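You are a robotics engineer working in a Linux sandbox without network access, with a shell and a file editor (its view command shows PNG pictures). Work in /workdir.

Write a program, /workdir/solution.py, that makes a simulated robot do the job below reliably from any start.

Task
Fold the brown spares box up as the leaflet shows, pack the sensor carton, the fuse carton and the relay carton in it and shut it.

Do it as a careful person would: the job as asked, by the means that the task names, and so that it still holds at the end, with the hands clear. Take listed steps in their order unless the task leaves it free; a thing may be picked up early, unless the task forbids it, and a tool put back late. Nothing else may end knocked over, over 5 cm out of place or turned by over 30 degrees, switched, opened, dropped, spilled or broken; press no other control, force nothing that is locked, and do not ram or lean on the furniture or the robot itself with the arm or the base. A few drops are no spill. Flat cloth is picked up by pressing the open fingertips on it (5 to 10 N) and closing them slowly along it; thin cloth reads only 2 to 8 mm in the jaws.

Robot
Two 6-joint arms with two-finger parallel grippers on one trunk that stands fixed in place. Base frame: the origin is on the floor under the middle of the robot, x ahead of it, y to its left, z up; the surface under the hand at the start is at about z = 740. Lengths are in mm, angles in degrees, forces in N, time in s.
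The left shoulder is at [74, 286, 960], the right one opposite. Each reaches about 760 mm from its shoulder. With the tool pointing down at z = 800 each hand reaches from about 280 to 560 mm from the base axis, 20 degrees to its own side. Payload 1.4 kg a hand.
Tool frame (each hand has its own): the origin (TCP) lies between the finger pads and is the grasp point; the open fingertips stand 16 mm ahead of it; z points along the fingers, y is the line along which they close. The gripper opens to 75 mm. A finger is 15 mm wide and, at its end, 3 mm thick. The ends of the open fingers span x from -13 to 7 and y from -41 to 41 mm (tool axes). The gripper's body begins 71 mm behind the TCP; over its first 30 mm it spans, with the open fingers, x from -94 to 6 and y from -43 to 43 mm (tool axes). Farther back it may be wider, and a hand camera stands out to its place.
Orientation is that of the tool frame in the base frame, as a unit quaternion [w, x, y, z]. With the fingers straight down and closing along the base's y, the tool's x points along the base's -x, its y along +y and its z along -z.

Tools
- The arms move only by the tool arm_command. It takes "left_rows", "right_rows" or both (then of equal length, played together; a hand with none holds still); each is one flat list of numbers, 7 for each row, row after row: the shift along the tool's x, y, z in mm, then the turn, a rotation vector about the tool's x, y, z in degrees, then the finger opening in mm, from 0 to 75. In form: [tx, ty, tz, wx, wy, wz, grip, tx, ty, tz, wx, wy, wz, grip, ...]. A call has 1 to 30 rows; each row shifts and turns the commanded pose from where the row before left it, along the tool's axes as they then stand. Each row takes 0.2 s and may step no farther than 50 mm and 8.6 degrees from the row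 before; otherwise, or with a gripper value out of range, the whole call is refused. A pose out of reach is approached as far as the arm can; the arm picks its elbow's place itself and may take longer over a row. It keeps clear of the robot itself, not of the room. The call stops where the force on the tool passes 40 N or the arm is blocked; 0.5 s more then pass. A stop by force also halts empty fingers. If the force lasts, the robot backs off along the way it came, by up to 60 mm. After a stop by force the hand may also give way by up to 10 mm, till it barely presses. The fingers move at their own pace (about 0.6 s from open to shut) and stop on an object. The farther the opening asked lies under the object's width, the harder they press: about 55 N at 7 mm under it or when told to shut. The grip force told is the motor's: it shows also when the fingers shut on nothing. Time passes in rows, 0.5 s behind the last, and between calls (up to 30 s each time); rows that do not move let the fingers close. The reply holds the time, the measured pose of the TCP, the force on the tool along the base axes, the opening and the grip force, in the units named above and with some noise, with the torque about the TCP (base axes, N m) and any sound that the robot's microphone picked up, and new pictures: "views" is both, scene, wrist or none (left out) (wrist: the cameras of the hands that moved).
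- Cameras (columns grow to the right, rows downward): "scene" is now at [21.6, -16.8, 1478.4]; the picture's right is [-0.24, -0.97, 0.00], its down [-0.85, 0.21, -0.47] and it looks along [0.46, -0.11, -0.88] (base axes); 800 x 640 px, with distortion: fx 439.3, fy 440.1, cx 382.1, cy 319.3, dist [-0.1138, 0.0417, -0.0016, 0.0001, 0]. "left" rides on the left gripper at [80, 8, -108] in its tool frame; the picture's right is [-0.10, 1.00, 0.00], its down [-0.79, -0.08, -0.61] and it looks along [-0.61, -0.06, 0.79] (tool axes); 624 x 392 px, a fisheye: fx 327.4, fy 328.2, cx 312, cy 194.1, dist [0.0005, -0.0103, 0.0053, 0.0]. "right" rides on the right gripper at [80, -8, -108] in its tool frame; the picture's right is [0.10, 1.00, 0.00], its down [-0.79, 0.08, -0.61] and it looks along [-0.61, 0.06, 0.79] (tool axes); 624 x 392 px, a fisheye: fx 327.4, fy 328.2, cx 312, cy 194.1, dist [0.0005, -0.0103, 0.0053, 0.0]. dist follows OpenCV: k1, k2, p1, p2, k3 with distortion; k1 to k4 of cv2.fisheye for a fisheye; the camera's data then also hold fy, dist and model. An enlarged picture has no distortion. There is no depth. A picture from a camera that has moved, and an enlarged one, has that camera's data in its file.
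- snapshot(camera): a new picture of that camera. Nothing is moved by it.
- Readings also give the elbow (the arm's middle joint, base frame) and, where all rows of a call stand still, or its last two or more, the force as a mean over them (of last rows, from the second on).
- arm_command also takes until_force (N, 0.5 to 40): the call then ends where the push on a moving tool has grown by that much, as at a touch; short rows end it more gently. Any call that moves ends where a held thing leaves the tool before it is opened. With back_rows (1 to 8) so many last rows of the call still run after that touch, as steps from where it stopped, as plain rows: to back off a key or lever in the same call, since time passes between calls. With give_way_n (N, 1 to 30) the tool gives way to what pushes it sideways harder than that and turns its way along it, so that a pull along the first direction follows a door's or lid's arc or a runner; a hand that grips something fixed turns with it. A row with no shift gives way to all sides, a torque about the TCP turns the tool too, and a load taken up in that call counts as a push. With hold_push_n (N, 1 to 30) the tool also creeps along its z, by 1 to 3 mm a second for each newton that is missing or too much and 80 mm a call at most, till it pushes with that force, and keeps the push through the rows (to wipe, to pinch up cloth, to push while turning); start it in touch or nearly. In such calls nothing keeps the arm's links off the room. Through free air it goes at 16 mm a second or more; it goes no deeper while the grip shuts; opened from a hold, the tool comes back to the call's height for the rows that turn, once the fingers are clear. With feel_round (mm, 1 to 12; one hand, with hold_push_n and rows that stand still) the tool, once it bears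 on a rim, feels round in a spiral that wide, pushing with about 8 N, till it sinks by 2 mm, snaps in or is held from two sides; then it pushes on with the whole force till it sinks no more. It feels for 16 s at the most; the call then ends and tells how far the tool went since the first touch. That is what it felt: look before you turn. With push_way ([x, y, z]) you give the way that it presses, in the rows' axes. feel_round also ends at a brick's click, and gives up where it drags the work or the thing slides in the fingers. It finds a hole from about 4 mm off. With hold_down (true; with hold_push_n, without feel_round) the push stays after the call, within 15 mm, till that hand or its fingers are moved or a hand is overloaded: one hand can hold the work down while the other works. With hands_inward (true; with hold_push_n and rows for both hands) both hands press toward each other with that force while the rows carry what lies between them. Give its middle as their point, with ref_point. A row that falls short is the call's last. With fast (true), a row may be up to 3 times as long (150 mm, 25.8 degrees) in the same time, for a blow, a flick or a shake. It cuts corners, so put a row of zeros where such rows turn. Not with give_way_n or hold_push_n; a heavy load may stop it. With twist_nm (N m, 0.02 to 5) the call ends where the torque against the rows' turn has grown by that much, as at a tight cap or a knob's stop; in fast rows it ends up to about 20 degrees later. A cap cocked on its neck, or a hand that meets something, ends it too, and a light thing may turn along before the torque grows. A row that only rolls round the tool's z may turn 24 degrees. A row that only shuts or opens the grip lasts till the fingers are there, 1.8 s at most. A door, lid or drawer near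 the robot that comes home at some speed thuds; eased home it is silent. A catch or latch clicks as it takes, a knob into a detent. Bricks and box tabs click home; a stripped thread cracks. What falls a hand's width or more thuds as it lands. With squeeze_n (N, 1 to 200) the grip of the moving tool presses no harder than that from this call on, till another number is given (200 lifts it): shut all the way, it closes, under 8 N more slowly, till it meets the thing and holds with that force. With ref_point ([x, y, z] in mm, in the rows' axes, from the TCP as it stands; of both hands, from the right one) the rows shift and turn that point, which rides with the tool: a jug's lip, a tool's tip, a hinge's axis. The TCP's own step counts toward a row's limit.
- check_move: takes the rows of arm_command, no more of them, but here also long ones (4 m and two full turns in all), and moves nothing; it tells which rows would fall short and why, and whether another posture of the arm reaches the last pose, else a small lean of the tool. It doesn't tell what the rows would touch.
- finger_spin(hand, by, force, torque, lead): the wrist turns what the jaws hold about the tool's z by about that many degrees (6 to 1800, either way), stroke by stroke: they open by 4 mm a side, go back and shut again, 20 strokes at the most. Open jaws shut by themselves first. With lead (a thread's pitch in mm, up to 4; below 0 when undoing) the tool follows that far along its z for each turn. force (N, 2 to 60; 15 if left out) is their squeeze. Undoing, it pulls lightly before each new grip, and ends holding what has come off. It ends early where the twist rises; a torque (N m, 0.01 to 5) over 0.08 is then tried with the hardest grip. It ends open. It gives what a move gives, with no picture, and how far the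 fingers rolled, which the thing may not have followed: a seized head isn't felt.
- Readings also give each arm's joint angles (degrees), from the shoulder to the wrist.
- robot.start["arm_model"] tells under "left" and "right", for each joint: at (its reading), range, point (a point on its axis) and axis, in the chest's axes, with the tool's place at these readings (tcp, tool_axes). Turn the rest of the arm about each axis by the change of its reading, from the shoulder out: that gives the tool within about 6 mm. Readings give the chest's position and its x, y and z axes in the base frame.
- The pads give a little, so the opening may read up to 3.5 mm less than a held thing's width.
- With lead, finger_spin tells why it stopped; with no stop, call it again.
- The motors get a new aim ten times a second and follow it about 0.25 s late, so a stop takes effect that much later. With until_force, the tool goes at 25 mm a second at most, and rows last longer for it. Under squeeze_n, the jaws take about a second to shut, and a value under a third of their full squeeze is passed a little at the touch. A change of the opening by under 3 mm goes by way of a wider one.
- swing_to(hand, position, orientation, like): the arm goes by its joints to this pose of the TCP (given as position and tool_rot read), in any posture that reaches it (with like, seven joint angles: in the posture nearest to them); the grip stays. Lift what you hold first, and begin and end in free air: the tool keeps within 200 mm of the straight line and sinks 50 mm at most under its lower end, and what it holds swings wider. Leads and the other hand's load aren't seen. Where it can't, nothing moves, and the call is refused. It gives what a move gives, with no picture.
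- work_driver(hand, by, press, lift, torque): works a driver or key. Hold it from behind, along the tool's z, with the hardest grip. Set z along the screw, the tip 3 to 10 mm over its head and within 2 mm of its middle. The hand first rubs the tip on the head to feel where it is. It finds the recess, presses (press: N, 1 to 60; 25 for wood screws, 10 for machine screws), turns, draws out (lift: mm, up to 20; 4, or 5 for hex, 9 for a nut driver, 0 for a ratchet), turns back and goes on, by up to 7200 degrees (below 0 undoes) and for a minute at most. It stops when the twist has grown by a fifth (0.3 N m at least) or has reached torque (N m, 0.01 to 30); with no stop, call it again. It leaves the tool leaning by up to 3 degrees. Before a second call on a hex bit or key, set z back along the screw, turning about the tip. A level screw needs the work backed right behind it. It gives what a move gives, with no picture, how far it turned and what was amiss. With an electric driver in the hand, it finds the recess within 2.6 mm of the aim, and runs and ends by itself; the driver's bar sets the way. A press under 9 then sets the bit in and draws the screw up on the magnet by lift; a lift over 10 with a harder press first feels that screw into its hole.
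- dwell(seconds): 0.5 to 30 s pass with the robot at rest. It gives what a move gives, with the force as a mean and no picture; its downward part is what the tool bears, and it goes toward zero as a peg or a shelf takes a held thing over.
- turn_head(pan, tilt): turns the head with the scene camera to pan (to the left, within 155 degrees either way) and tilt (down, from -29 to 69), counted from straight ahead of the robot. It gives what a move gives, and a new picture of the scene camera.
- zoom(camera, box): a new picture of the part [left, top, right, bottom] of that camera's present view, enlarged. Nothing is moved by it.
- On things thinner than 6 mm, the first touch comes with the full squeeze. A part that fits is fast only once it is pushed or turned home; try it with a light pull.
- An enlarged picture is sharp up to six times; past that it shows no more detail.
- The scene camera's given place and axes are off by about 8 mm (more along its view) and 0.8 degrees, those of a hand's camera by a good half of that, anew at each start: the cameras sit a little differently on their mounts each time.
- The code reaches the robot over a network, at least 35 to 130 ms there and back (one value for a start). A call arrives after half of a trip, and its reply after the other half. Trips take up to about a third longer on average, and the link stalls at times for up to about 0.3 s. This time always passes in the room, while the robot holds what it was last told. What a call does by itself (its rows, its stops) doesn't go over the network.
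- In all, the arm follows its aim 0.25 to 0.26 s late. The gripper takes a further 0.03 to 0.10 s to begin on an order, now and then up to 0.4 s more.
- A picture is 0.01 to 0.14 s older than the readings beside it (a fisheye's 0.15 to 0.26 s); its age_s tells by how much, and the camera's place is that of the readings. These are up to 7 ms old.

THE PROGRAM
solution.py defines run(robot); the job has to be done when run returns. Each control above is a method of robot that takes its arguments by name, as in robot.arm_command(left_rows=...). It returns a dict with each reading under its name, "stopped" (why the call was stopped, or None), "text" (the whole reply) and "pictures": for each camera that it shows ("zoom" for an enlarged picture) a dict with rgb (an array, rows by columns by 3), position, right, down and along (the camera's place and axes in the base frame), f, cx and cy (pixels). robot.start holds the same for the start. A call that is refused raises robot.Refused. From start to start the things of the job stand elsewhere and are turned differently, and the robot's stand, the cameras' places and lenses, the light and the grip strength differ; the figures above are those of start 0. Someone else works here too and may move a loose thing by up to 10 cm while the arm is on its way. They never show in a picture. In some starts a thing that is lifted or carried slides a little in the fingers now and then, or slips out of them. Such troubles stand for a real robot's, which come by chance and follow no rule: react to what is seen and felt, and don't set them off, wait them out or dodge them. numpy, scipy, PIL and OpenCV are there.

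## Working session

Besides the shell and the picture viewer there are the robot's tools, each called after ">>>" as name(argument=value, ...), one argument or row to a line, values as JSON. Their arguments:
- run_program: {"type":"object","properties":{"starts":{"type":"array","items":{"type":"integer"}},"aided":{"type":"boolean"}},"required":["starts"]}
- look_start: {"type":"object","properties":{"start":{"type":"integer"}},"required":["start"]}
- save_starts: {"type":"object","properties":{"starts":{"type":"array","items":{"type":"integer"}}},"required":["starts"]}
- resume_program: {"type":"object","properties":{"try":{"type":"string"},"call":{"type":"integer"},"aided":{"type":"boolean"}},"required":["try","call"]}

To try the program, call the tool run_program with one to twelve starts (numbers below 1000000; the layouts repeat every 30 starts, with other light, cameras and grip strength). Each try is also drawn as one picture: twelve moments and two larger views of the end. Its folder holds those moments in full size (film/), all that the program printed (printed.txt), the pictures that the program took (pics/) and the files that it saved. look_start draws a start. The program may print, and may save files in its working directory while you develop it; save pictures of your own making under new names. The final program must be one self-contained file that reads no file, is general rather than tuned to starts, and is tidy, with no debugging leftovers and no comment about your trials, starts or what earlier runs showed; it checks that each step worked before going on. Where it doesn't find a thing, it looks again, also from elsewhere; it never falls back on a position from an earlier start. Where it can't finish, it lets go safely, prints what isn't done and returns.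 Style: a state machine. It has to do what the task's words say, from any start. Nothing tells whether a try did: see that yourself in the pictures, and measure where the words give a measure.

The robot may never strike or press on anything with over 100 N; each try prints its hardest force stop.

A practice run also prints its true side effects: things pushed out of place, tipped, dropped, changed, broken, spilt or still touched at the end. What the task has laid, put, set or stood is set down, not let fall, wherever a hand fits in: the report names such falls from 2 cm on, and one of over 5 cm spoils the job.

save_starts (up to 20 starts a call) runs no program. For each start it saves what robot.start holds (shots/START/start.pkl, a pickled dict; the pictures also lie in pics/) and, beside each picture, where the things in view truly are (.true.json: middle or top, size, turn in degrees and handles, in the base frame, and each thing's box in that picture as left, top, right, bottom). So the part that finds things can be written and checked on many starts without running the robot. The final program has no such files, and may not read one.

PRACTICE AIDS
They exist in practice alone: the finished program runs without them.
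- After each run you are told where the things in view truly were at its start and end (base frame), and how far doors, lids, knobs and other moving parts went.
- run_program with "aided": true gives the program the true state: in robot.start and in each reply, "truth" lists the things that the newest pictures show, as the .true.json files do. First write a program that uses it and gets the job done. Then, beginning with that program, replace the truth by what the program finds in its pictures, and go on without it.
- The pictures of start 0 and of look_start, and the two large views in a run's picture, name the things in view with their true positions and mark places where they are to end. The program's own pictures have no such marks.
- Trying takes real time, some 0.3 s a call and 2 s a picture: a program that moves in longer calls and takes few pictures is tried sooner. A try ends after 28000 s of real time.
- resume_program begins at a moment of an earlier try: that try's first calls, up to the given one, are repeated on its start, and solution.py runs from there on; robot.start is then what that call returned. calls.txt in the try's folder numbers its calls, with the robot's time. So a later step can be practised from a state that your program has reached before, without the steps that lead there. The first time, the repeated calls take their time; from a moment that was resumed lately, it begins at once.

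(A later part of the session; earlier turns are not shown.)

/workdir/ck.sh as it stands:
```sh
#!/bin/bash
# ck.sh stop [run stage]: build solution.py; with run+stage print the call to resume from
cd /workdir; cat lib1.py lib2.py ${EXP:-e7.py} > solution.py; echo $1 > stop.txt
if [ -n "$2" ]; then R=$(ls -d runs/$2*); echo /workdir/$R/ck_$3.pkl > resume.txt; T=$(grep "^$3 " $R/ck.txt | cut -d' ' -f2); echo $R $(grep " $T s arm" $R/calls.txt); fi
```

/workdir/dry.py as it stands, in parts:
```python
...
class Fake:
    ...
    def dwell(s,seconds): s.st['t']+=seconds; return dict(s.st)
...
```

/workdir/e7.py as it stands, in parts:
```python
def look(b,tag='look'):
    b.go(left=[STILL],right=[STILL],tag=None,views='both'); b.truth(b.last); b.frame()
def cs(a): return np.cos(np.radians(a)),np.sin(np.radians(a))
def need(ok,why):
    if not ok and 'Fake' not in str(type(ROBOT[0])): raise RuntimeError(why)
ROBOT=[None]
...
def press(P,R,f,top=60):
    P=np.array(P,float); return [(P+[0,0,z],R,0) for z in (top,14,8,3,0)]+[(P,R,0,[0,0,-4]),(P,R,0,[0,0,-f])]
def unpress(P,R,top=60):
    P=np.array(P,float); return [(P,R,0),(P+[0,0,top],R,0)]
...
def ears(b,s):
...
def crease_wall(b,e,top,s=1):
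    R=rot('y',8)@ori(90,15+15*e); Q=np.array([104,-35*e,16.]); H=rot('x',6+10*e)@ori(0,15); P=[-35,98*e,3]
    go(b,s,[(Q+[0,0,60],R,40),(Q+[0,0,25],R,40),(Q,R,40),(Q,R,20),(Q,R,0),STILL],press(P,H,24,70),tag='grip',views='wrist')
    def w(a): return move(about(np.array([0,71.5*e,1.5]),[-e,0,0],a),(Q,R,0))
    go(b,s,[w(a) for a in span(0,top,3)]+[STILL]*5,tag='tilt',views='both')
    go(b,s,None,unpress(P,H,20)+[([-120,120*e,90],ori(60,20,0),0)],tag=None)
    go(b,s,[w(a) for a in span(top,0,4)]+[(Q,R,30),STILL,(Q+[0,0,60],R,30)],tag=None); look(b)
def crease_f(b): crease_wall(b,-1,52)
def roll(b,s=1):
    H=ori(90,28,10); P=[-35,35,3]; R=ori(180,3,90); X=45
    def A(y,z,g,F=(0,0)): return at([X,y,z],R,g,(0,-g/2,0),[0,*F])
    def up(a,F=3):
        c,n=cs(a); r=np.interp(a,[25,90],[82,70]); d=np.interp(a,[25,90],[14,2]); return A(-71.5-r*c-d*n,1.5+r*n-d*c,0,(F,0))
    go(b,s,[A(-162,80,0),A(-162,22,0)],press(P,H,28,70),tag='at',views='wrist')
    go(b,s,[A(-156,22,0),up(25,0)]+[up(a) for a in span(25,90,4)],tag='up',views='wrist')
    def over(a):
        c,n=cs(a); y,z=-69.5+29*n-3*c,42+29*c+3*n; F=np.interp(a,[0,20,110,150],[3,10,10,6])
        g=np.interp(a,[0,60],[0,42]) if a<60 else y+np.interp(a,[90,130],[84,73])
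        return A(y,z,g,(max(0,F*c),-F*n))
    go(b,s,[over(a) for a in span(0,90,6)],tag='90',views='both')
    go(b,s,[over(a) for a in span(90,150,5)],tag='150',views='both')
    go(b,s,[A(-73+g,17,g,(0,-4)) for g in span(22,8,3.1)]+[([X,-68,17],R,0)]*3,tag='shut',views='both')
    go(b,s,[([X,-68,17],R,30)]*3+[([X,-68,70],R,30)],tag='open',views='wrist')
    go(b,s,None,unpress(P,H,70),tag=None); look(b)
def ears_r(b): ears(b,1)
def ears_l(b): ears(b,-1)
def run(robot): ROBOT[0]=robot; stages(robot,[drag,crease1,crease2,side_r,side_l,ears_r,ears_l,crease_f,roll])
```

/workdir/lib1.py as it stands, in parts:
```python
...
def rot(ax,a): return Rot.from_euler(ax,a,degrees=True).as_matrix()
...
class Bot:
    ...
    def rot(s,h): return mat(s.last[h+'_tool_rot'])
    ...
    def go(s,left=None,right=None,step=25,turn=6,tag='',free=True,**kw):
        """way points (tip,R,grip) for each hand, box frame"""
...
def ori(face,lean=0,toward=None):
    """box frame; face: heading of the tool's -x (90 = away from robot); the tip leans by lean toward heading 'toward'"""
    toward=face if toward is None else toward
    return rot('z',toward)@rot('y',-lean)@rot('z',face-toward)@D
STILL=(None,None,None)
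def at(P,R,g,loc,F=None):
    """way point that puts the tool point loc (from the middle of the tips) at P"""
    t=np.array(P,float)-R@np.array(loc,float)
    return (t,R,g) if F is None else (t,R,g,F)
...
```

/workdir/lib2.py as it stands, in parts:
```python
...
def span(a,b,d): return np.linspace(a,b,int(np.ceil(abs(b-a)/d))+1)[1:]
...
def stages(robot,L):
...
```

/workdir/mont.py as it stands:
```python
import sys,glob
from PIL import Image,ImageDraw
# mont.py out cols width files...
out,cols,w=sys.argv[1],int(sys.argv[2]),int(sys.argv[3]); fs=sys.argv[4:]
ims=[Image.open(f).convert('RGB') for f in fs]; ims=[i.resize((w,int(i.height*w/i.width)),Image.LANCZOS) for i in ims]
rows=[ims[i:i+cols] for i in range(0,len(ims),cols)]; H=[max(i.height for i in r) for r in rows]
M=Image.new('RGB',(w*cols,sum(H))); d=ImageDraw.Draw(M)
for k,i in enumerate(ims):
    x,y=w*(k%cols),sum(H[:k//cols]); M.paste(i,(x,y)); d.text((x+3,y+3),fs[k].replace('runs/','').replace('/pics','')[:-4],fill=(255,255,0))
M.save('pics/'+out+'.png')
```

View /workdir/pics/leaf.png

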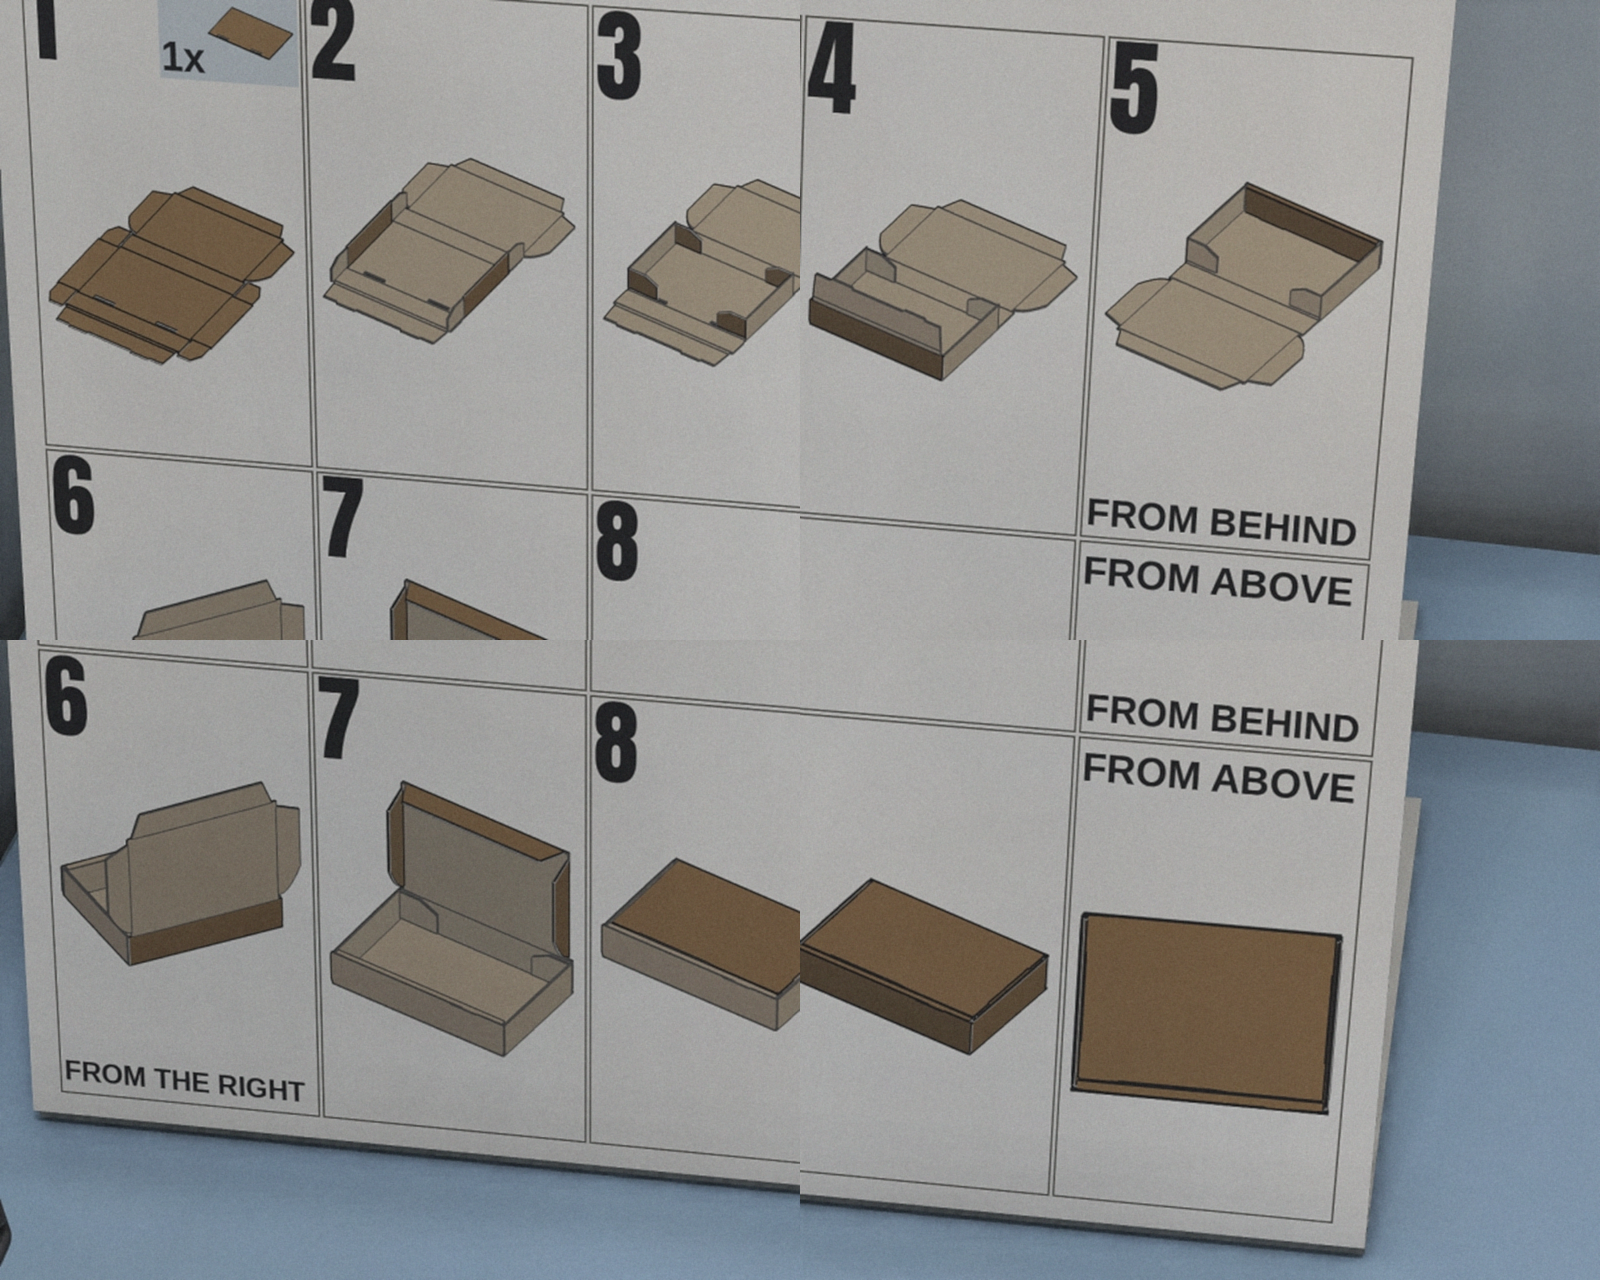

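```bash
cd /workdir && ./ck.sh none 044 side_l; cat m.sh; cat dry.py
```

```text
runs/044_start9 56 130.0 s arm_command
#!/bin/bash
# m.sh cols width first count [pattern] : montage of last run's pictures
R=${RUN:-$(ls -d runs/* | tail -1)}; python3 mont.py a $1 $2 $(ls $R/pics/*${5}*.png | grep -v /000_ | tail -n +$3 | head -$4)
import sys,pickle,numpy as np
from scipy.spatial import cKDTree
src=open('solution.py').read(); G={}; exec(src,G)
Rot=G['Rot']
def cloud(g):
    P=[]
    for z in np.arange(0,88,6):
        x0=np.interp(z,[0,40,54,62,88],[-4,-40,-60,-92,-92]); t=np.interp(z,[0,27,65,88],[1.7,7,23,23])
        for x in np.linspace(x0,7,8):
            for s in(1,-1): P+=[(x,s*g/2,-z),(x,s*(g/2+t),-z)]
    for x in np.linspace(-94,6,10):
        for y in np.linspace(-43,43,9): P+=[(x,y,-88),(x,y,-104)]
    for a in np.arange(0,6.3,.4):
        for z in np.arange(104,215,10): r=29 if z<155 else 38; P+=[(-44+r*np.cos(a),r*np.sin(a),-z)]
    P+=[(80+x,y,-126+z) for x in(-14,14) for y in(-16,16) for z in(-14,14)]+[(x,0,-125) for x in range(-10,70,10)]
    return np.array(P)+[0,0,16]
class Fake:
    class Refused(Exception): pass
    def __init__(s,n,pose):
        s.start=pickle.load(open(f'shots/{n}/start.pkl','rb')); s.start['truth']=[dict(name='brown spares box',centre=[*pose[:2],741],yaw=pose[2],tilt=0)]
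        s.st=dict(s.start); s.st['stopped']=None; s.st['text']='t:'
    def arm_command(s,left_rows=None,right_rows=None,**k):
        rows={h:np.reshape(r,(-1,7)) for h,r in(('left',left_rows),('right',right_rows)) if r}; dm=1e9; zm=1e9; xm=1e9
        for i in range(len(next(iter(rows.values())))):
            C={}
            for h in('left','right'):
                p=np.array(s.st[h+'_position']); R=G['mat'](s.st[h+'_tool_rot'])
                if h in rows:
                    r=rows[h][i]; p=p+R@r[:3]; R=R@Rot.from_rotvec(r[3:6],degrees=True).as_matrix(); s.st[h+'_position']=list(p); x,y,z,w=Rot.from_matrix(R).as_quat(); s.st[h+'_tool_rot']=[w,x,y,z]; s.st[h+'_grip_width']=round(r[6],1)
                c=cloud(s.st[h+'_grip_width']); C[h]=c@R.T+p; zm=min(zm,C[h][c[:,2]<-30,2].min()-740); lo=C[h][C[h][:,2]<930]; xm=min(xm,lo[:,0].min() if len(lo) else 1e9)
            dm=min(dm,cKDTree(C['left']).query(C['right'])[0].min()); s.st['t']=round(s.st['t']+.2,1)
        s.st['t']=round(s.st['t']+.6,1)
        if dm<25 or zm<8 or xm<180: print(f'   ## t{s.st["t"]} hands {dm:.0f} table {zm:.0f} xmin {xm:.0f}')
        return dict(s.st)
    def dwell(s,seconds): s.st['t']+=seconds; return dict(s.st)
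    def __getattr__(s,n): return lambda **k:dict(s.st)
import os; a=sys.argv[1:]; f=Fake(9,[float(x) for x in a] or [382,-9,-100]); os.chdir('/tmp')
G['Bot'].show=lambda s,tag,hs=0: tag and print('  ',tag,s.last['t'],end=';')
G['KP']=G['KP']*1000
G['run'](f); print()
```

>>> resume_program(
  try="044_start9",
  call=56,
  aided=true,
)

```text
start 9: the program ran to its end; ended at 245 s after 35 calls; force stops 0; side effects: spares box inner is still touched; picture: runs/045_start9/film.png
truly, at the start (base frame, mm): brown spares box middle [382.0, -9.0, 741.0], turned -100.0 degrees; sensor carton middle [440.0, 360.0, 752.0], turned -113.0 degrees; brown spares box inside top [383.0, -9.0, 743.0], turned -100.0 degrees; fuse carton middle [457.0, -315.0, 750.0], turned -175.0 degrees; relay carton middle [311.0, -227.0, 753.0], turned 16.0 degrees; brown spares box left front ear middle [312.0, 126.0, 741.0], turned to 0.0 degrees (shut 90.0, open 0.0); brown spares box front wall middle [292.0, 7.0, 741.0], turned to -0.0 degrees (shut 90.0, open 0.0); brown spares box left side middle [403.0, 110.0, 741.0], turned to 0.0 degrees (shut 90.0, open 0.0); brown spares box wall top middle [270.0, 11.0, 741.0], turned to -0.0 degrees (shut 90.0, open 0.0); brown spares box inner wall middle [249.0, 15.0, 741.0], turned to -0.0 degrees (shut 90.0, open 0.0); brown spares box left back ear middle [491.0, 94.0, 741.0], turned to 0.0 degrees (shut 90.0, open 0.0); brown spares box back wall middle [471.0, -24.0, 741.0], turned to -0.0 degrees (shut 90.0, open 0.0); brown spares box right front ear middle [271.0, -111.0, 741.0], turned to 0.0 degrees (shut 90.0, open 0.0); brown spares box right side middle [361.0, -127.0, 741.0], turned to 0.0 degrees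 (shut 90.0, open 0.0); brown spares box right back ear middle [449.0, -143.0, 741.0], turned to 0.0 degrees (shut 90.0, open 0.0); brown spares box left lid wing middle [577.0, 70.0, 741.0], turned to 0.0 degrees (shut 90.0, open 0.0)
truly, at the end (base frame, mm): brown spares box middle [441.0, 10.0, 741.0], turned -92.0 degrees; sensor carton middle [440.0, 360.0, 752.0], turned -113.0 degrees; brown spares box inside top [443.0, 10.0, 743.0], turned -92.0 degrees; fuse carton middle [457.0, -315.0, 750.0], turned -175.0 degrees; relay carton middle [311.0, -227.0, 753.0], turned 16.0 degrees; brown spares box inner wall middle [352.0, 13.0, 798.0], turned to 14.3 degrees (shut 90.0, open 0.0); brown spares box wall top middle [349.0, 13.0, 777.0], turned to 30.7 degrees (shut 90.0, open 0.0); brown spares box front wall middle [359.0, 13.0, 758.0], turned to 56.8 degrees (shut 90.0, open 0.0); brown spares box right front ear middle [367.0, -69.0, 764.0], turned to 81.5 degrees (shut 90.0, open 0.0); brown spares box left side middle [445.0, 114.0, 760.0], turned to 80.6 degrees (shut 90.0, open 0.0); brown spares box left back ear middle [523.0, 93.0, 763.0], turned to 61.9 degrees (shut 90.0, open 0.0); brown spares box left front ear middle [372.0, 94.0, 764.0], turned to 81.1 degrees (shut 90.0, open 0.0); brown spares box back wall middle [532.0, 7.0, 741.0], turned to 0.0 degrees (shut 90.0, open 0.0); brown spares box right side middle [438.0, -95.0, 760.0], turned to 81.2 degrees (shut 90.0, open 0.0); brown spares box right back ear middle [512.0, -76.0, 763.0], turned to 75.0 degrees (shut 90.0, open 0.0); brown spares box lid middle [617.0, 4.0, 742.0], turned to -0.0 degrees (shut 90.0, open 0.0)
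truly, parts that move: brown spares box left front ear turns from 90 (shut) to 0 (open) degrees: 0 at the start, -7.7 to 132 on the way, 81.1 at the end; brown spares box front wall turns from 90 (shut) to 0 (open) degrees: -0 at the start, -0.1 to 93.8 on the way, 56.8 at the end; brown spares box left side turns from 90 (shut) to 0 (open) degrees: 0 at the start, 0 to 137.9 on the way, 80.6 at the end; brown spares box wall top turns from 90 (shut) to 0 (open) degrees: -0 at the start, -0 to 55.5 on the way, 30.7 at the end; brown spares box inner wall turns from 90 (shut) to 0 (open) degrees: -0 at the start, -0 to 30.3 on the way, 14.3 at the end; brown spares box left back ear turns from 90 (shut) to 0 (open) degrees: 0 at the start, -7.7 to 141.3 on the way, 61.9 at the end; brown spares box back wall turns from 90 (shut) to 0 (open) degrees: -0 at the start, -0.4 to 0.3 on the way, 0 at the end; brown spares box right front ear turns from 90 (shut) to 0 (open) degrees: 0 at the start, -24.1 to 117.7 on the way, 81.5 at the end
0
60 top    t155.6 r tip [ 80.9 -59.4  21. ] err [ 0.8 -6.7  0. ] F [ 2.  -4.1  1.3] g 0.0
       LS=80 RBE=75 RFE=118 RS=82 box [397, 2, 741] -93 tilt 0
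       LLW=1 LS=80 RBE=75 RFE=63 RS=82 box [397, 2, 741] -93 tilt 0
== ears_l
67 top    t176.7 l tip [-82.1  64.7  20.1] err [-0.4 10.6 -1.7] F [ 3.   6.8 -1.5] g 0.0
       LBE=141 LLW=1 LS=76 RBE=75 RFE=63 RS=82 box [397, 2, 741] -93 tilt 0
70 top    t190.8 l tip [-79.1 -63.8  18.5] err [  1.  -11.1  -2.5] F [-1.  -4.6  1.9] g 0.0
       LBE=78 LFE=132 LS=75 RBE=75 RFE=63 RS=82 box [397, 2, 741] -93 tilt 0
       LBE=78 LFE=72 LS=75 RBE=75 RFE=63 RLW=1 RS=82 box [397, 2, 741] -93 tilt 0
== crease_f
75 grip   t205.0 l tip [ -35.4 -102.2    2.8] err [-0.4 -4.2 -0.2] F [-0.6 -0.  27. ] g 0.0
75 grip   t205.0 r tip [104.3  32.3  25. ] err [ 0.3 -2.7  9. ] F [ 0.9 -0.5  5.7] g 2.0
       LBE=78 LFE=72 LS=75 RBE=75 RFE=63 RLW=1 RS=82 box [400, 4, 741] -94 tilt 0
76 tilt   t210.2 r tip [105.9 -21.6  91.6] err [ 1.9 -4.2 -2.7] F [-4.   6.2 -4.8] g 2.0
       FW=50 LBE=78 LFE=74 LS=74 RBE=75 RFE=78 RLW=1 RS=80 WT=2 box [373, 5, 797] -95 tilt 50
       FW=23 IW=1 LFE=71 LS=74 RBE=75 RFE=63 RLW=1 RS=80 WT=1 box [416, 11, 742] -95 tilt 0
== roll
81 at     t225.6 l tip [-34.1  32.1  -3. ] err [ 0.9 -2.9 -6. ] F [-2.8 -1.3 26.6] g 0.0
81 at     t225.6 r tip [  44.3 -161.8   25. ] err [-0.7  0.2  3. ] F [-0.   0.3  1.9] g 0.0
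       FW=23 IW=1 LBE=63 LFE=71 LS=78 RBE=75 RFE=63 RS=80 WT=1 box [416, 11, 741] -95 tilt 0
82 up     t230.1 r tip [ 43.4 -75.1  78. ] err [-1.6 -1.6  6.5] F [ 5.2 -6.6  0.2] g 0.0
       FW=80 IW=6 LBE=62 LFE=87 LS=79 RBE=75 RFE=86 RS=72 WT=7 box [416, 11, 741] -94 tilt 0
83 90     t233.8 r tip [ 44.5 -56.9  47.4] err [-0.5  5.3  3.6] F [-1.5  0.8 11. ] g 43.2
       FW=94 IW=20 LBE=62 LFE=112 LS=80 RBE=75 RFE=110 RS=78 WT=54 box [417, 10, 741] -94 tilt 0
84 150    t236.8 r tip [ 43.3 -54.2  42.6] err [-1.7  8.4 24.7] F [-0.9  1.7 15.6] g 21.7
       FW=93 IW=30 LBE=60 LFE=108 LS=80 RBE=75 RFE=109 RS=80 WT=56 box [417, 10, 741] -94 tilt 0
85 shut   t239.3 r tip [ 42.8 -56.9  46.2] err [-2.2 11.1 29.2] F [ 4.3 -2.3  8.2] g 0.0
       FW=90 IW=22 LBE=59 LFE=97 LS=81 RBE=75 RFE=97 RS=81 WT=54 box [417, 10, 741] -94 tilt 0
86 open   t241.3 r tip [ 44.3 -74.   68.6] err [-0.7 -6.  -1.4] F [ 0.9 -1.8 -2.2] g 29.9
       FW=77 IW=15 LBE=59 LFE=86 LS=81 RBE=75 RFE=87 RS=81 WT=34 box [417, 10, 741] -94 tilt 0
       FW=57 IW=14 LBE=62 LFE=81 LS=81 RBE=75 RFE=82 RS=81 WT=31 box [441, 10, 741] -92 tilt 0
```

```bash
cd /workdir && ls runs/045_start9/pics/*.png | tr '\n' ' '; python3 mont.py a 3 560 $(ls runs/045_start9/pics/*.png | tail -n 18 | head -15)
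```

```text
runs/045_start9/pics/082_right.png runs/045_start9/pics/086_right.png runs/045_start9/pics/090_left.png runs/045_start9/pics/090_right.png runs/045_start9/pics/090_scene.png runs/045_start9/pics/095_left.png runs/045_start9/pics/099_left.png runs/045_start9/pics/103_left.png runs/045_start9/pics/103_right.png runs/045_start9/pics/103_scene.png runs/045_start9/pics/105_left.png runs/045_start9/pics/105_right.png runs/045_start9/pics/106_right.png runs/045_start9/pics/106_scene.png runs/045_start9/pics/109_left.png runs/045_start9/pics/109_right.png runs/045_start9/pics/109_scene.png runs/045_start9/pics/111_left.png runs/045_start9/pics/111_right.png runs/045_start9/pics/112_right.png runs/045_start9/pics/113_right.png runs/045_start9/pics/113_scene.png runs/045_start9/pics/114_right.png runs/045_start9/pics/114_scene.png runs/045_start9/pics/115_right.png runs/045_start9/pics/115_scene.png runs/045_start9/pics/116_right.png runs/045_start9/pics/118_left.png runs/045_start9/pics/118_right.png runs/045_start9/pics/118_scene.png 
```

View /workdir/pics/a.png

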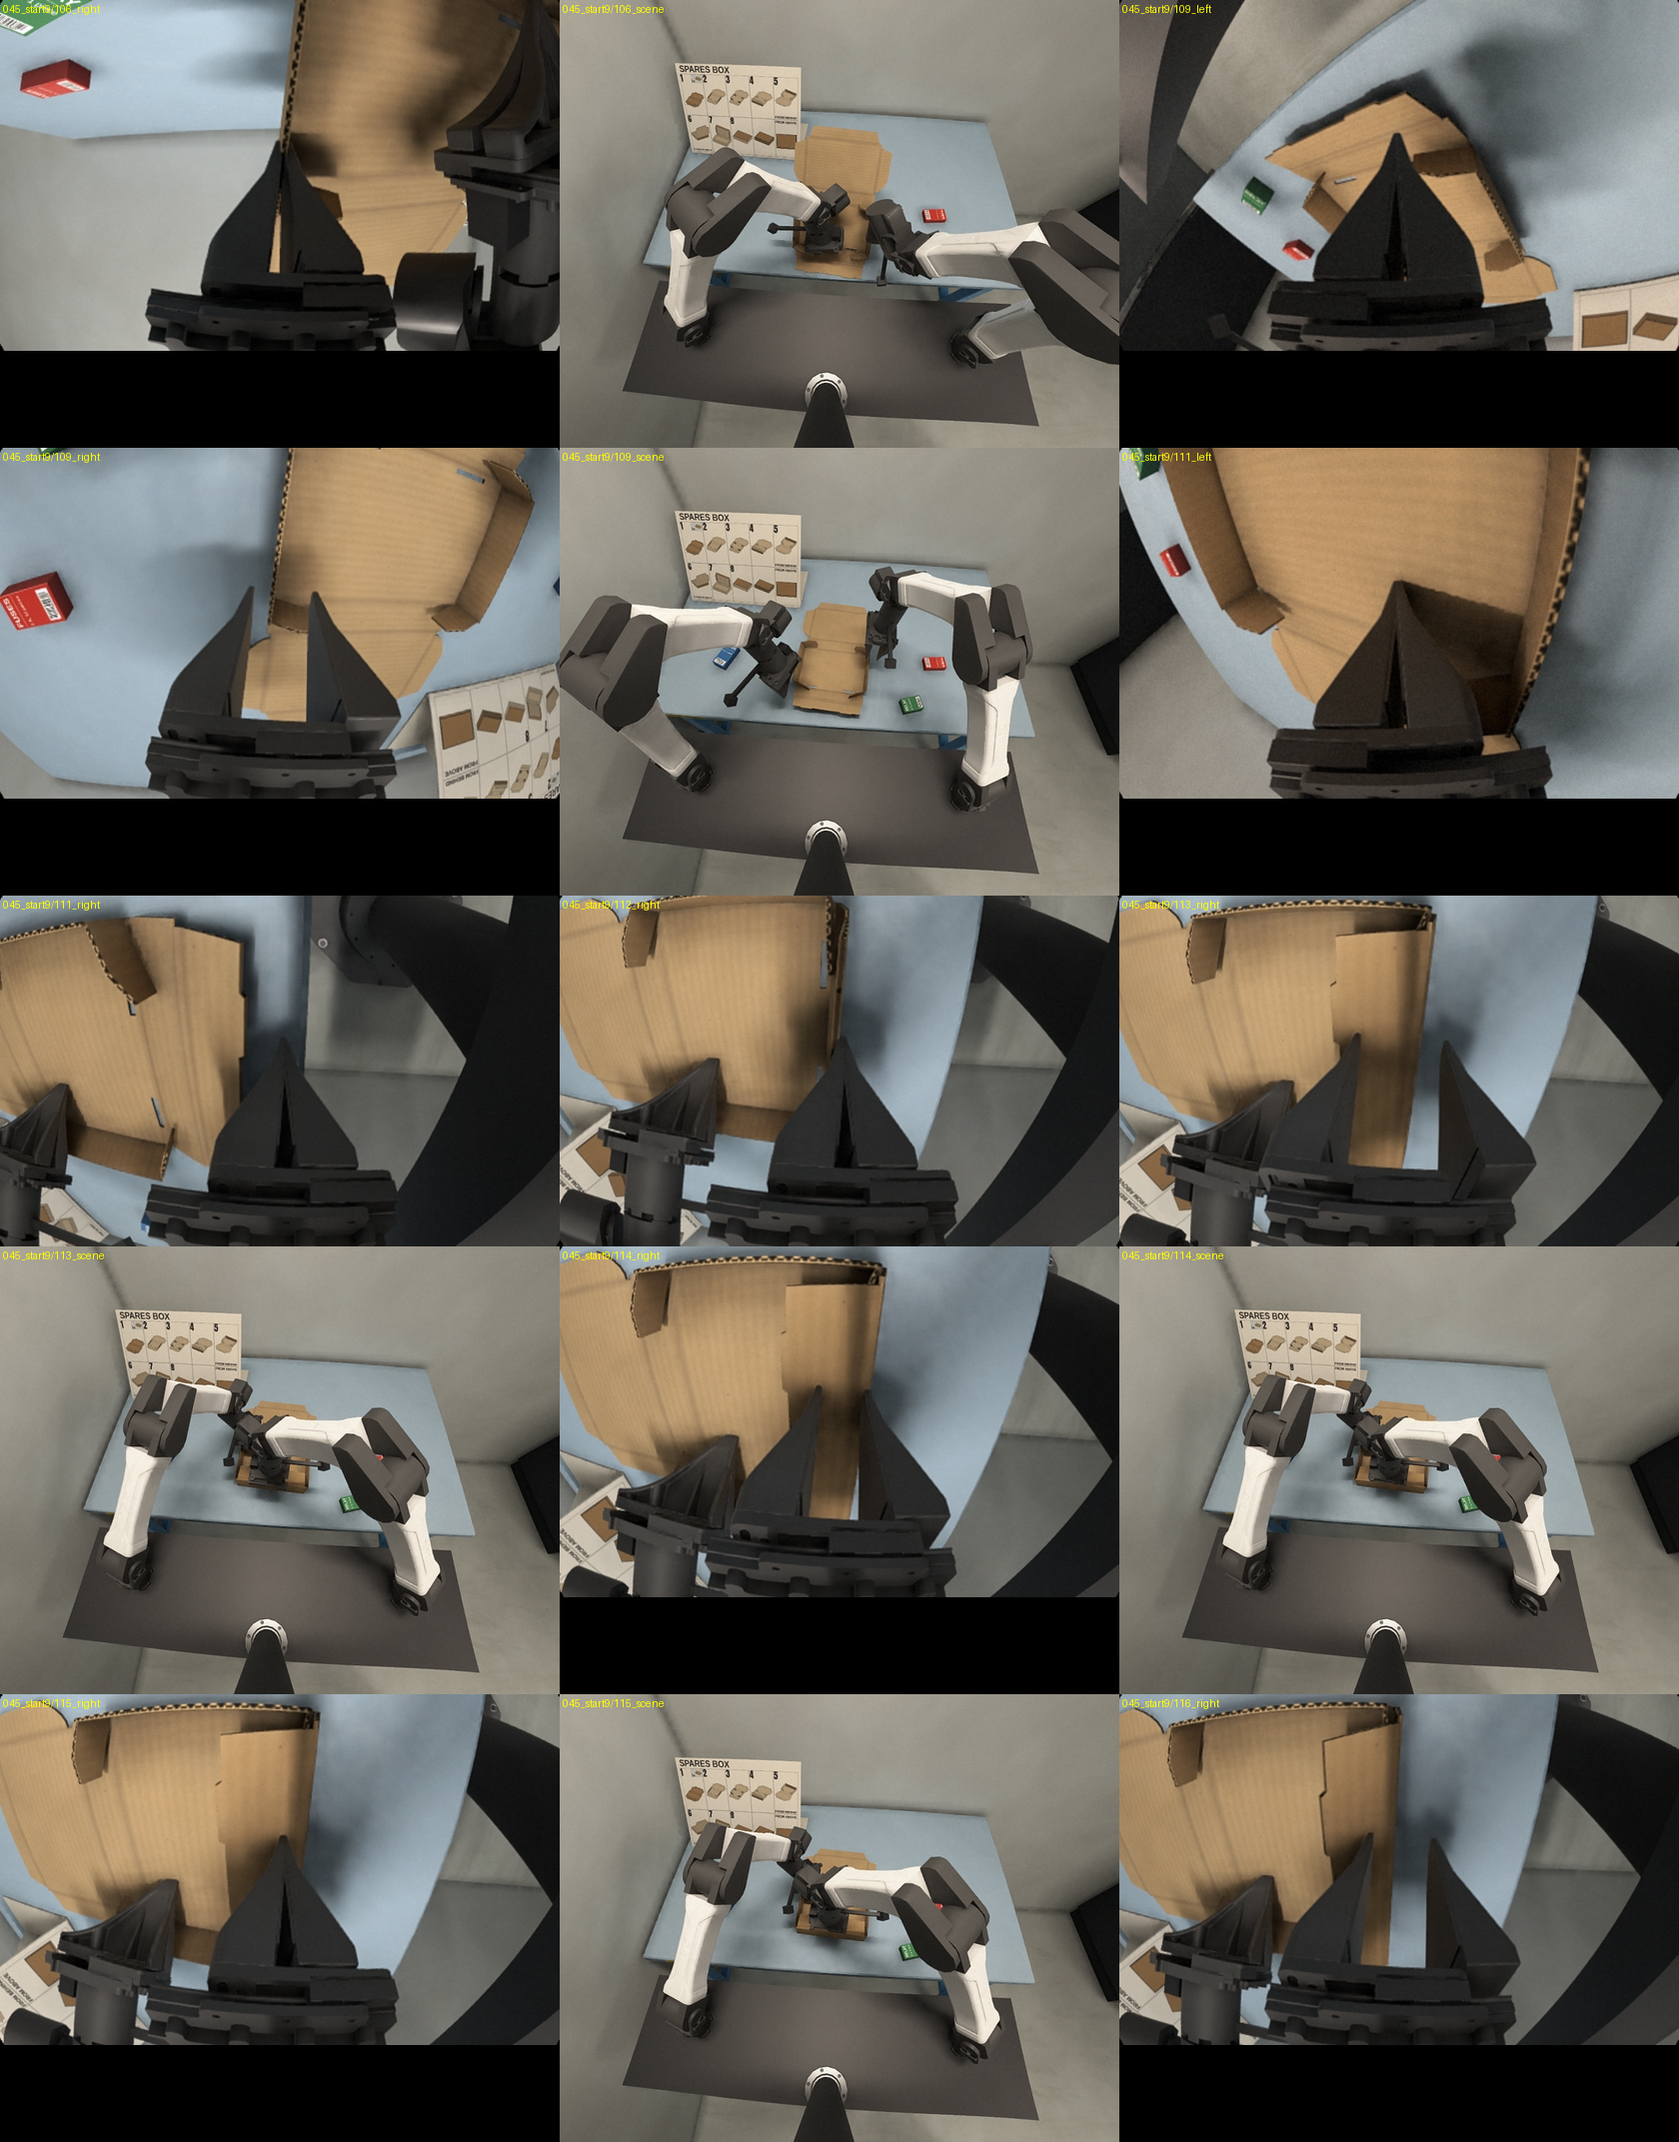

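```bash
cd /workdir
python3 - <<'E'
s=open('e7.py').read()
i=s.index('def roll(')
s=s[:i]+'''def roll(b,s=1):
    H=ori(90,28,10); P=[-35,12,3]; R=rot('y',18)@ori(180,2,90); X=35
    def A(y,z,g,F=(0,0)): return at([X,y,z],R,g,(0,-g/2,0),[0,*F])
    def up(a,F=3):
        c,n=cs(a); r=np.interp(a,[25,90],[82,68]); d=np.interp(a,[25,90],[14,2]); return A(-71.5-r*c-d*n,1.5+r*n-d*c,0,(F,0))
    go(b,s,[A(-162,80,0),A(-162,20,0)],press(P,H,28,70),tag=None)
    def over(a):
        c,n=cs(a); y,z=-69.5+27*n-3*c,42+27*c+3*n; F=np.interp(a,[0,20,90],[3,10,13])
        return A(y,z,np.interp(a,[0,60],[0,48]),(F*c,-F*n))
    go(b,s,[A(-156,20,0),up(25,0)]+[up(a) for a in span(25,90,4)]+[over(a) for a in span(0,90,6)],tag='90',views='wrist')
    go(b,s,[A(-43,z,48,(-2,-16)) for z in span(45,25,4)]+[STILL],tag='120',views='wrist')
    go(b,s,[A(y,z,g,(-2,-16)) for y,z,g in np.linspace([-43,25,48],[-52,14,22],8)]+[STILL],tag='150',views='wrist')
    go(b,s,[A(-73+g,14,g,(0,-f)) for g,f in np.linspace([22,14],[6,4],6)[1:]]+[([X,-68,14],R,0,[0,0,-4])]*4,tag='shut',views='wrist')
    go(b,s,None,unpress(P,H,70)+[([-150,20,90],H,0)],tag=None)
    b.Bc,b.BR=np.array([345,0,740.]),rot('z',-90)
    go(b,s,[([X,-68,14],R,0)]+[([X,-68,14],R,36)]*3+[([X,-68,70],R,36),([140,0,90],ori(120,20),0)],tag=None); look(b); need(b.ang['IW']>75,'roll')
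def crease_b(b): crease_wall(b,1,34)
def wing(b,s):
    Y=188; H=rot('x',8)@ori(90,28,0); P=[-10,180,3]
    def R(l): return rot('x',5)@ori(90,l,180)
    def w(a,r,N,T):
        c,n=cs(a); return ([97+r*c+3*n,Y,max(0,1.5+r*n-3*c)],R(np.interp(a,[20,100],[52,33])),0,[-N*c-T*n,0,-N*n+T*c])
    go(b,s,[([145,Y,70],R(52),0),([145,Y,20],R(52),0),([140,Y,6],R(52),0),([128,Y,5],R(52),0),([116,Y,5],R(52),0)],[([-10,180,90],H,0),([-10,180,45],H,0)],tag='under',views='wrist')
    go(b,s,[([116,Y,5],R(52),0,[-f,0,f]) for f in (0,0,1,2,3,4,5,6,6,6)],[([-10,180,z],H,0,[-f/4,0,-f]) for z,f in ((36,0),(28,0),(22,2),(16,5),(10,8),(6,11),(3,14),(3,18),(3,22),(3,26))],tag='press',views='wrist')
    go(b,s,[w(a,21,np.interp(a,[20,70],[5,0]),8) for a in span(15,70,5)],tag='70',views='wrist')
    go(b,s,[w(a,21,0,np.interp(a,[90,170],[9,17])) for a in span(70,170,7)],tag='170',views='wrist')
    b.r.dwell(seconds=5); go(b,s,[STILL],tag='held',views='wrist')
    go(b,s,[w(a,21,0,np.interp(a,[100,170],[0,9])) for a in span(170,80,15)]+[([120,Y,80],R(33),0)],tag=None)
    go(b,s,None,[(P,H,0),([-10,180,15],H,0),([-10,180,30],H,0),([-10,180,90],H,0),([-130,150,100],H,0)],tag=None); look(b); need(b.ang.get(NM[s]+'LW',0)>75,'wing')
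def wing_r(b): wing(b,1)
def wing_l(b): wing(b,-1)
def ears_r(b): ears(b,1)
def ears_l(b): ears(b,-1)
def run(robot): ROBOT[0]=robot; stages(robot,[drag,crease1,crease2,side_r,side_l,ears_r,ears_l,crease_f,roll,crease_b,wing_r,wing_l])
'''
s=s.replace("need(b.ang['IW']>75","need(b.ang.get('IW',0)>75")
open('e7.py','w').write(s)
d=open('dry.py').read()
d=d.replace("G['KP']=","""_fr=G['Bot'].frame
def fr(s):
    if not s.Bc.any(): _fr(s)
G['Bot'].frame=fr
G['KP']=""",1)
open('dry.py','w').write(d)
E
./ck.sh none 045 crease_f; python3 dry.py 400 0 -90 | sed -n '/== roll/,$p'
```

```text
runs/045_start9 82 220.0 s arm_command
   grip 192.4;   tilt 197.6;== roll
   90 220.8;   120 222.6;   ## t225.0 hands 25 table 31 xmin 281
   150 225.0;   shut 227.4;== crease_b
   ## t242.4 hands 52 table 34 xmin 155
   grip 242.4;   ## t246.4 hands 58 table 34 xmin 168
   tilt 246.4;   ## t253.6 hands 184 table 45 xmin 155
   ## t254.4 hands 214 table 118 xmin 162
   ## t255.2 hands 214 table 118 xmin 162
== wing_r
   under 258.8;   press 261.4;   70 264.2;   170 267.8;   held 273.6;== wing_l
   under 283.8;   press 286.4;   70 289.2;   170 292.8;   held 298.6;
```

```bash
cd /workdir && sed -i 's/R=rot(.y.,8)@ori(90,15+15\*e); Q=np.array(\[104,-35\*e,16.\])/R=rot("y",8)@ori(90,9+9*e); Q=np.array([103,9-9*e,16.])/' e7.py && ./ck.sh none 045 crease_f; python3 dry.py 400 0 -90 | sed -n '/== crease_f/,$p'
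```

```text
runs/045_start9 82 220.0 s arm_command
   top 164.4;   top 178.4;== crease_f
   grip 192.4;   tilt 197.6;== roll
   90 220.8;   120 222.6;   ## t225.0 hands 25 table 31 xmin 281
   150 225.0;   shut 227.4;== crease_b
   grip 242.4;   tilt 246.4;== wing_r
   under 258.4;   press 261.0;   70 263.8;   170 267.4;   held 273.2;== wing_l
   under 283.4;   press 286.0;   70 288.8;   170 292.4;   held 298.2;
```

>>> resume_program(
  try="045_start9",
  call=82,
  aided=true,
)

```text
start 9: the program crashed; ended at 250 s after 9 calls; force stops 0; side effects: none; picture: runs/046_start9/film.png
truly, at the start (base frame, mm): brown spares box middle [382.0, -9.0, 741.0], turned -100.0 degrees; sensor carton middle [440.0, 360.0, 752.0], turned -113.0 degrees; brown spares box inside top [383.0, -9.0, 743.0], turned -100.0 degrees; fuse carton middle [457.0, -315.0, 750.0], turned -175.0 degrees; relay carton middle [311.0, -227.0, 753.0], turned 16.0 degrees; brown spares box left front ear middle [312.0, 126.0, 741.0], turned to 0.0 degrees (shut 90.0, open 0.0); brown spares box front wall middle [292.0, 7.0, 741.0], turned to -0.0 degrees (shut 90.0, open 0.0); brown spares box left side middle [403.0, 110.0, 741.0], turned to 0.0 degrees (shut 90.0, open 0.0); brown spares box wall top middle [270.0, 11.0, 741.0], turned to -0.0 degrees (shut 90.0, open 0.0); brown spares box inner wall middle [249.0, 15.0, 741.0], turned to -0.0 degrees (shut 90.0, open 0.0); brown spares box left back ear middle [491.0, 94.0, 741.0], turned to 0.0 degrees (shut 90.0, open 0.0); brown spares box back wall middle [471.0, -24.0, 741.0], turned to -0.0 degrees (shut 90.0, open 0.0); brown spares box right front ear middle [271.0, -111.0, 741.0], turned to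 0.0 degrees (shut 90.0, open 0.0); brown spares box right side middle [361.0, -127.0, 741.0], turned to 0.0 degrees (shut 90.0, open 0.0); brown spares box right back ear middle [449.0, -143.0, 741.0], turned to 0.0 degrees (shut 90.0, open 0.0); brown spares box left lid wing middle [577.0, 70.0, 741.0], turned to 0.0 degrees (shut 90.0, open 0.0)
truly, at the end (base frame, mm): brown spares box middle [417.0, 11.0, 742.0], turned -94.0 degrees; sensor carton middle [440.0, 360.0, 752.0], turned -113.0 degrees; brown spares box inside top [419.0, 11.0, 743.0], turned -94.0 degrees; fuse carton middle [457.0, -315.0, 750.0], turned -175.0 degrees; relay carton middle [311.0, -227.0, 753.0], turned 16.0 degrees; brown spares box left side middle [425.0, 116.0, 760.0], turned to 77.4 degrees (shut 90.0, open 0.0); brown spares box right front ear middle [338.0, -66.0, 765.0], turned to 78.4 degrees (shut 90.0, open 0.0); brown spares box left back ear middle [496.0, 90.0, 765.0], turned to 77.5 degrees (shut 90.0, open 0.0); brown spares box right side middle [409.0, -94.0, 760.0], turned to 77.8 degrees (shut 90.0, open 0.0); brown spares box left front ear middle [351.0, 99.0, 765.0], turned to 78.1 degrees (shut 90.0, open 0.0); brown spares box inner wall middle [328.0, 18.0, 797.0], turned to 31.8 degrees (shut 90.0, open 0.0); brown spares box wall top middle [323.0, 18.0, 776.0], turned to 22.2 degrees (shut 90.0, open 0.0); brown spares box right back ear middle [485.0, -79.0, 764.0], turned to 75.0 degrees (shut 90.0, open 0.0); brown spares box front wall middle [335.0, 17.0, 757.0], turned to 54.0 degrees (shut 90.0, open 0.0); brown spares box left lid wing middle [604.0, 108.0, 742.0], turned to 1.3 degrees (shut 90.0, open 0.0); brown spares box back wall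 middle [508.0, 4.0, 742.0], turned to -0.1 degrees (shut 90.0, open 0.0)
truly, parts that move: brown spares box left front ear turns from 90 (shut) to 0 (open) degrees: 0 at the start, -1 to 132 on the way, 78.1 at the end; brown spares box front wall turns from 90 (shut) to 0 (open) degrees: -0 at the start, -0.1 to 96.6 on the way, 54 at the end; brown spares box left side turns from 90 (shut) to 0 (open) degrees: 0 at the start, 0 to 80.6 on the way, 77.4 at the end; brown spares box wall top turns from 90 (shut) to 0 (open) degrees: -0 at the start, -0 to 47.1 on the way, 22.2 at the end; brown spares box inner wall turns from 90 (shut) to 0 (open) degrees: -0 at the start, -0 to 63 on the way, 31.8 at the end; brown spares box left back ear turns from 90 (shut) to 0 (open) degrees: 0 at the start, -1 to 141.3 on the way, 77.5 at the end; brown spares box back wall turns from 90 (shut) to 0 (open) degrees: -0 at the start, -0.4 to 0.2 on the way, -0.1 at the end; brown spares box right front ear turns from 90 (shut) to 0 (open) degrees: 0 at the start, -9.5 to 119.3 on the way, 78.4 at the end
       FW=23 IW=1 LFE=71 LS=74 RBE=75 RFE=63 RLW=1 RS=80 WT=1 box [416, 11, 742] -95 tilt 0
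== roll
83 90     t233.9 r tip [ 31.7 -55.7  47.5] err [-3.  10.8  3.3] F [ 1.6 -0.7 11.8] g 48.1
       FW=97 IW=24 LBE=78 LFE=119 LS=74 RBE=75 RFE=119 RS=74 WT=47 box [416, 11, 741] -95 tilt 0
84 120    t235.7 r tip [ 31.3 -57.1  40.4] err [-3.5  9.9 16.2] F [ 3.6 -1.7 25.8] g 48.0
       FW=97 IW=48 LBE=78 LFE=118 LS=75 RBE=75 RFE=119 RS=75 WT=36 box [416, 11, 741] -95 tilt 0
85 150    t238.7 r tip [ 33.  -54.5  36.5] err [-1.9  8.5 22.9] F [ 6.2 -5.8 29.5] g 25.5
       FW=96 IW=63 LBE=78 LFE=117 LS=76 RBE=75 RFE=118 RS=76 WT=28 box [416, 11, 741] -95 tilt 0
86 shut   t241.1 r tip [ 28.2 -58.1  44.6] err [-6.8  9.9 30.6] F [ 6.6 -6.2 18. ] g 0.0
       FW=95 IW=38 LBE=78 LFE=114 LS=77 RBE=75 RFE=116 RS=78 WT=44 box [416, 11, 741] -95 tilt 0
       FW=54 IW=32 LBE=78 LFE=78 LLW=1 LS=77 RBE=75 RFE=78 RS=78 WT=22 box [417, 11, 742] -94 tilt 0
Traceback (most recent call last):
  File "solution.py", line 304, in run
    def run(robot): ROBOT[0]=robot; stages(robot,[drag,crease1,crease2,side_r,side_l,ears_r,ears_l,crease_f,roll,crease_b,wing_r,wing_l])
                                    ~~~~~~^^^^^^^^^^^^^^^^^^^^^^^^^^^^^^^^^^^^^^^^^^^^^^^^^^^^^^^^^^^^^^^^^^^^^^^^^^^^^^^^^^^^^^^^^^^^^^^
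  File "solution.py", line 189, in stages
    print('==',st.__name__); st(b); b.go(left=[STILL],tag=None)
                             ~~^^^
  File "solution.py", line 286, in roll
    go(b,s,[([X,-68,14],R,0)]+[([X,-68,14],R,36)]*3+[([X,-68,70],R,36),([140,0,90],ori(120,20),0)],tag=None); look(b); need(b.ang.get('IW',0)>75,'roll')
                                                                                                                       ~~~~^^^^^^^^^^^^^^^^^^^^^^^^^^^^^
  File "solution.py", line 196, in need
    if not ok and 'Fake' not in str(type(ROBOT[0])): raise RuntimeError(why)
                                                     ^^^^^^^^^^^^^^^^^^^^^^^
RuntimeError: roll
```

```bash
cd /workdir && ./m.sh 2 700 1 4 right
```

```text
(no output)
```

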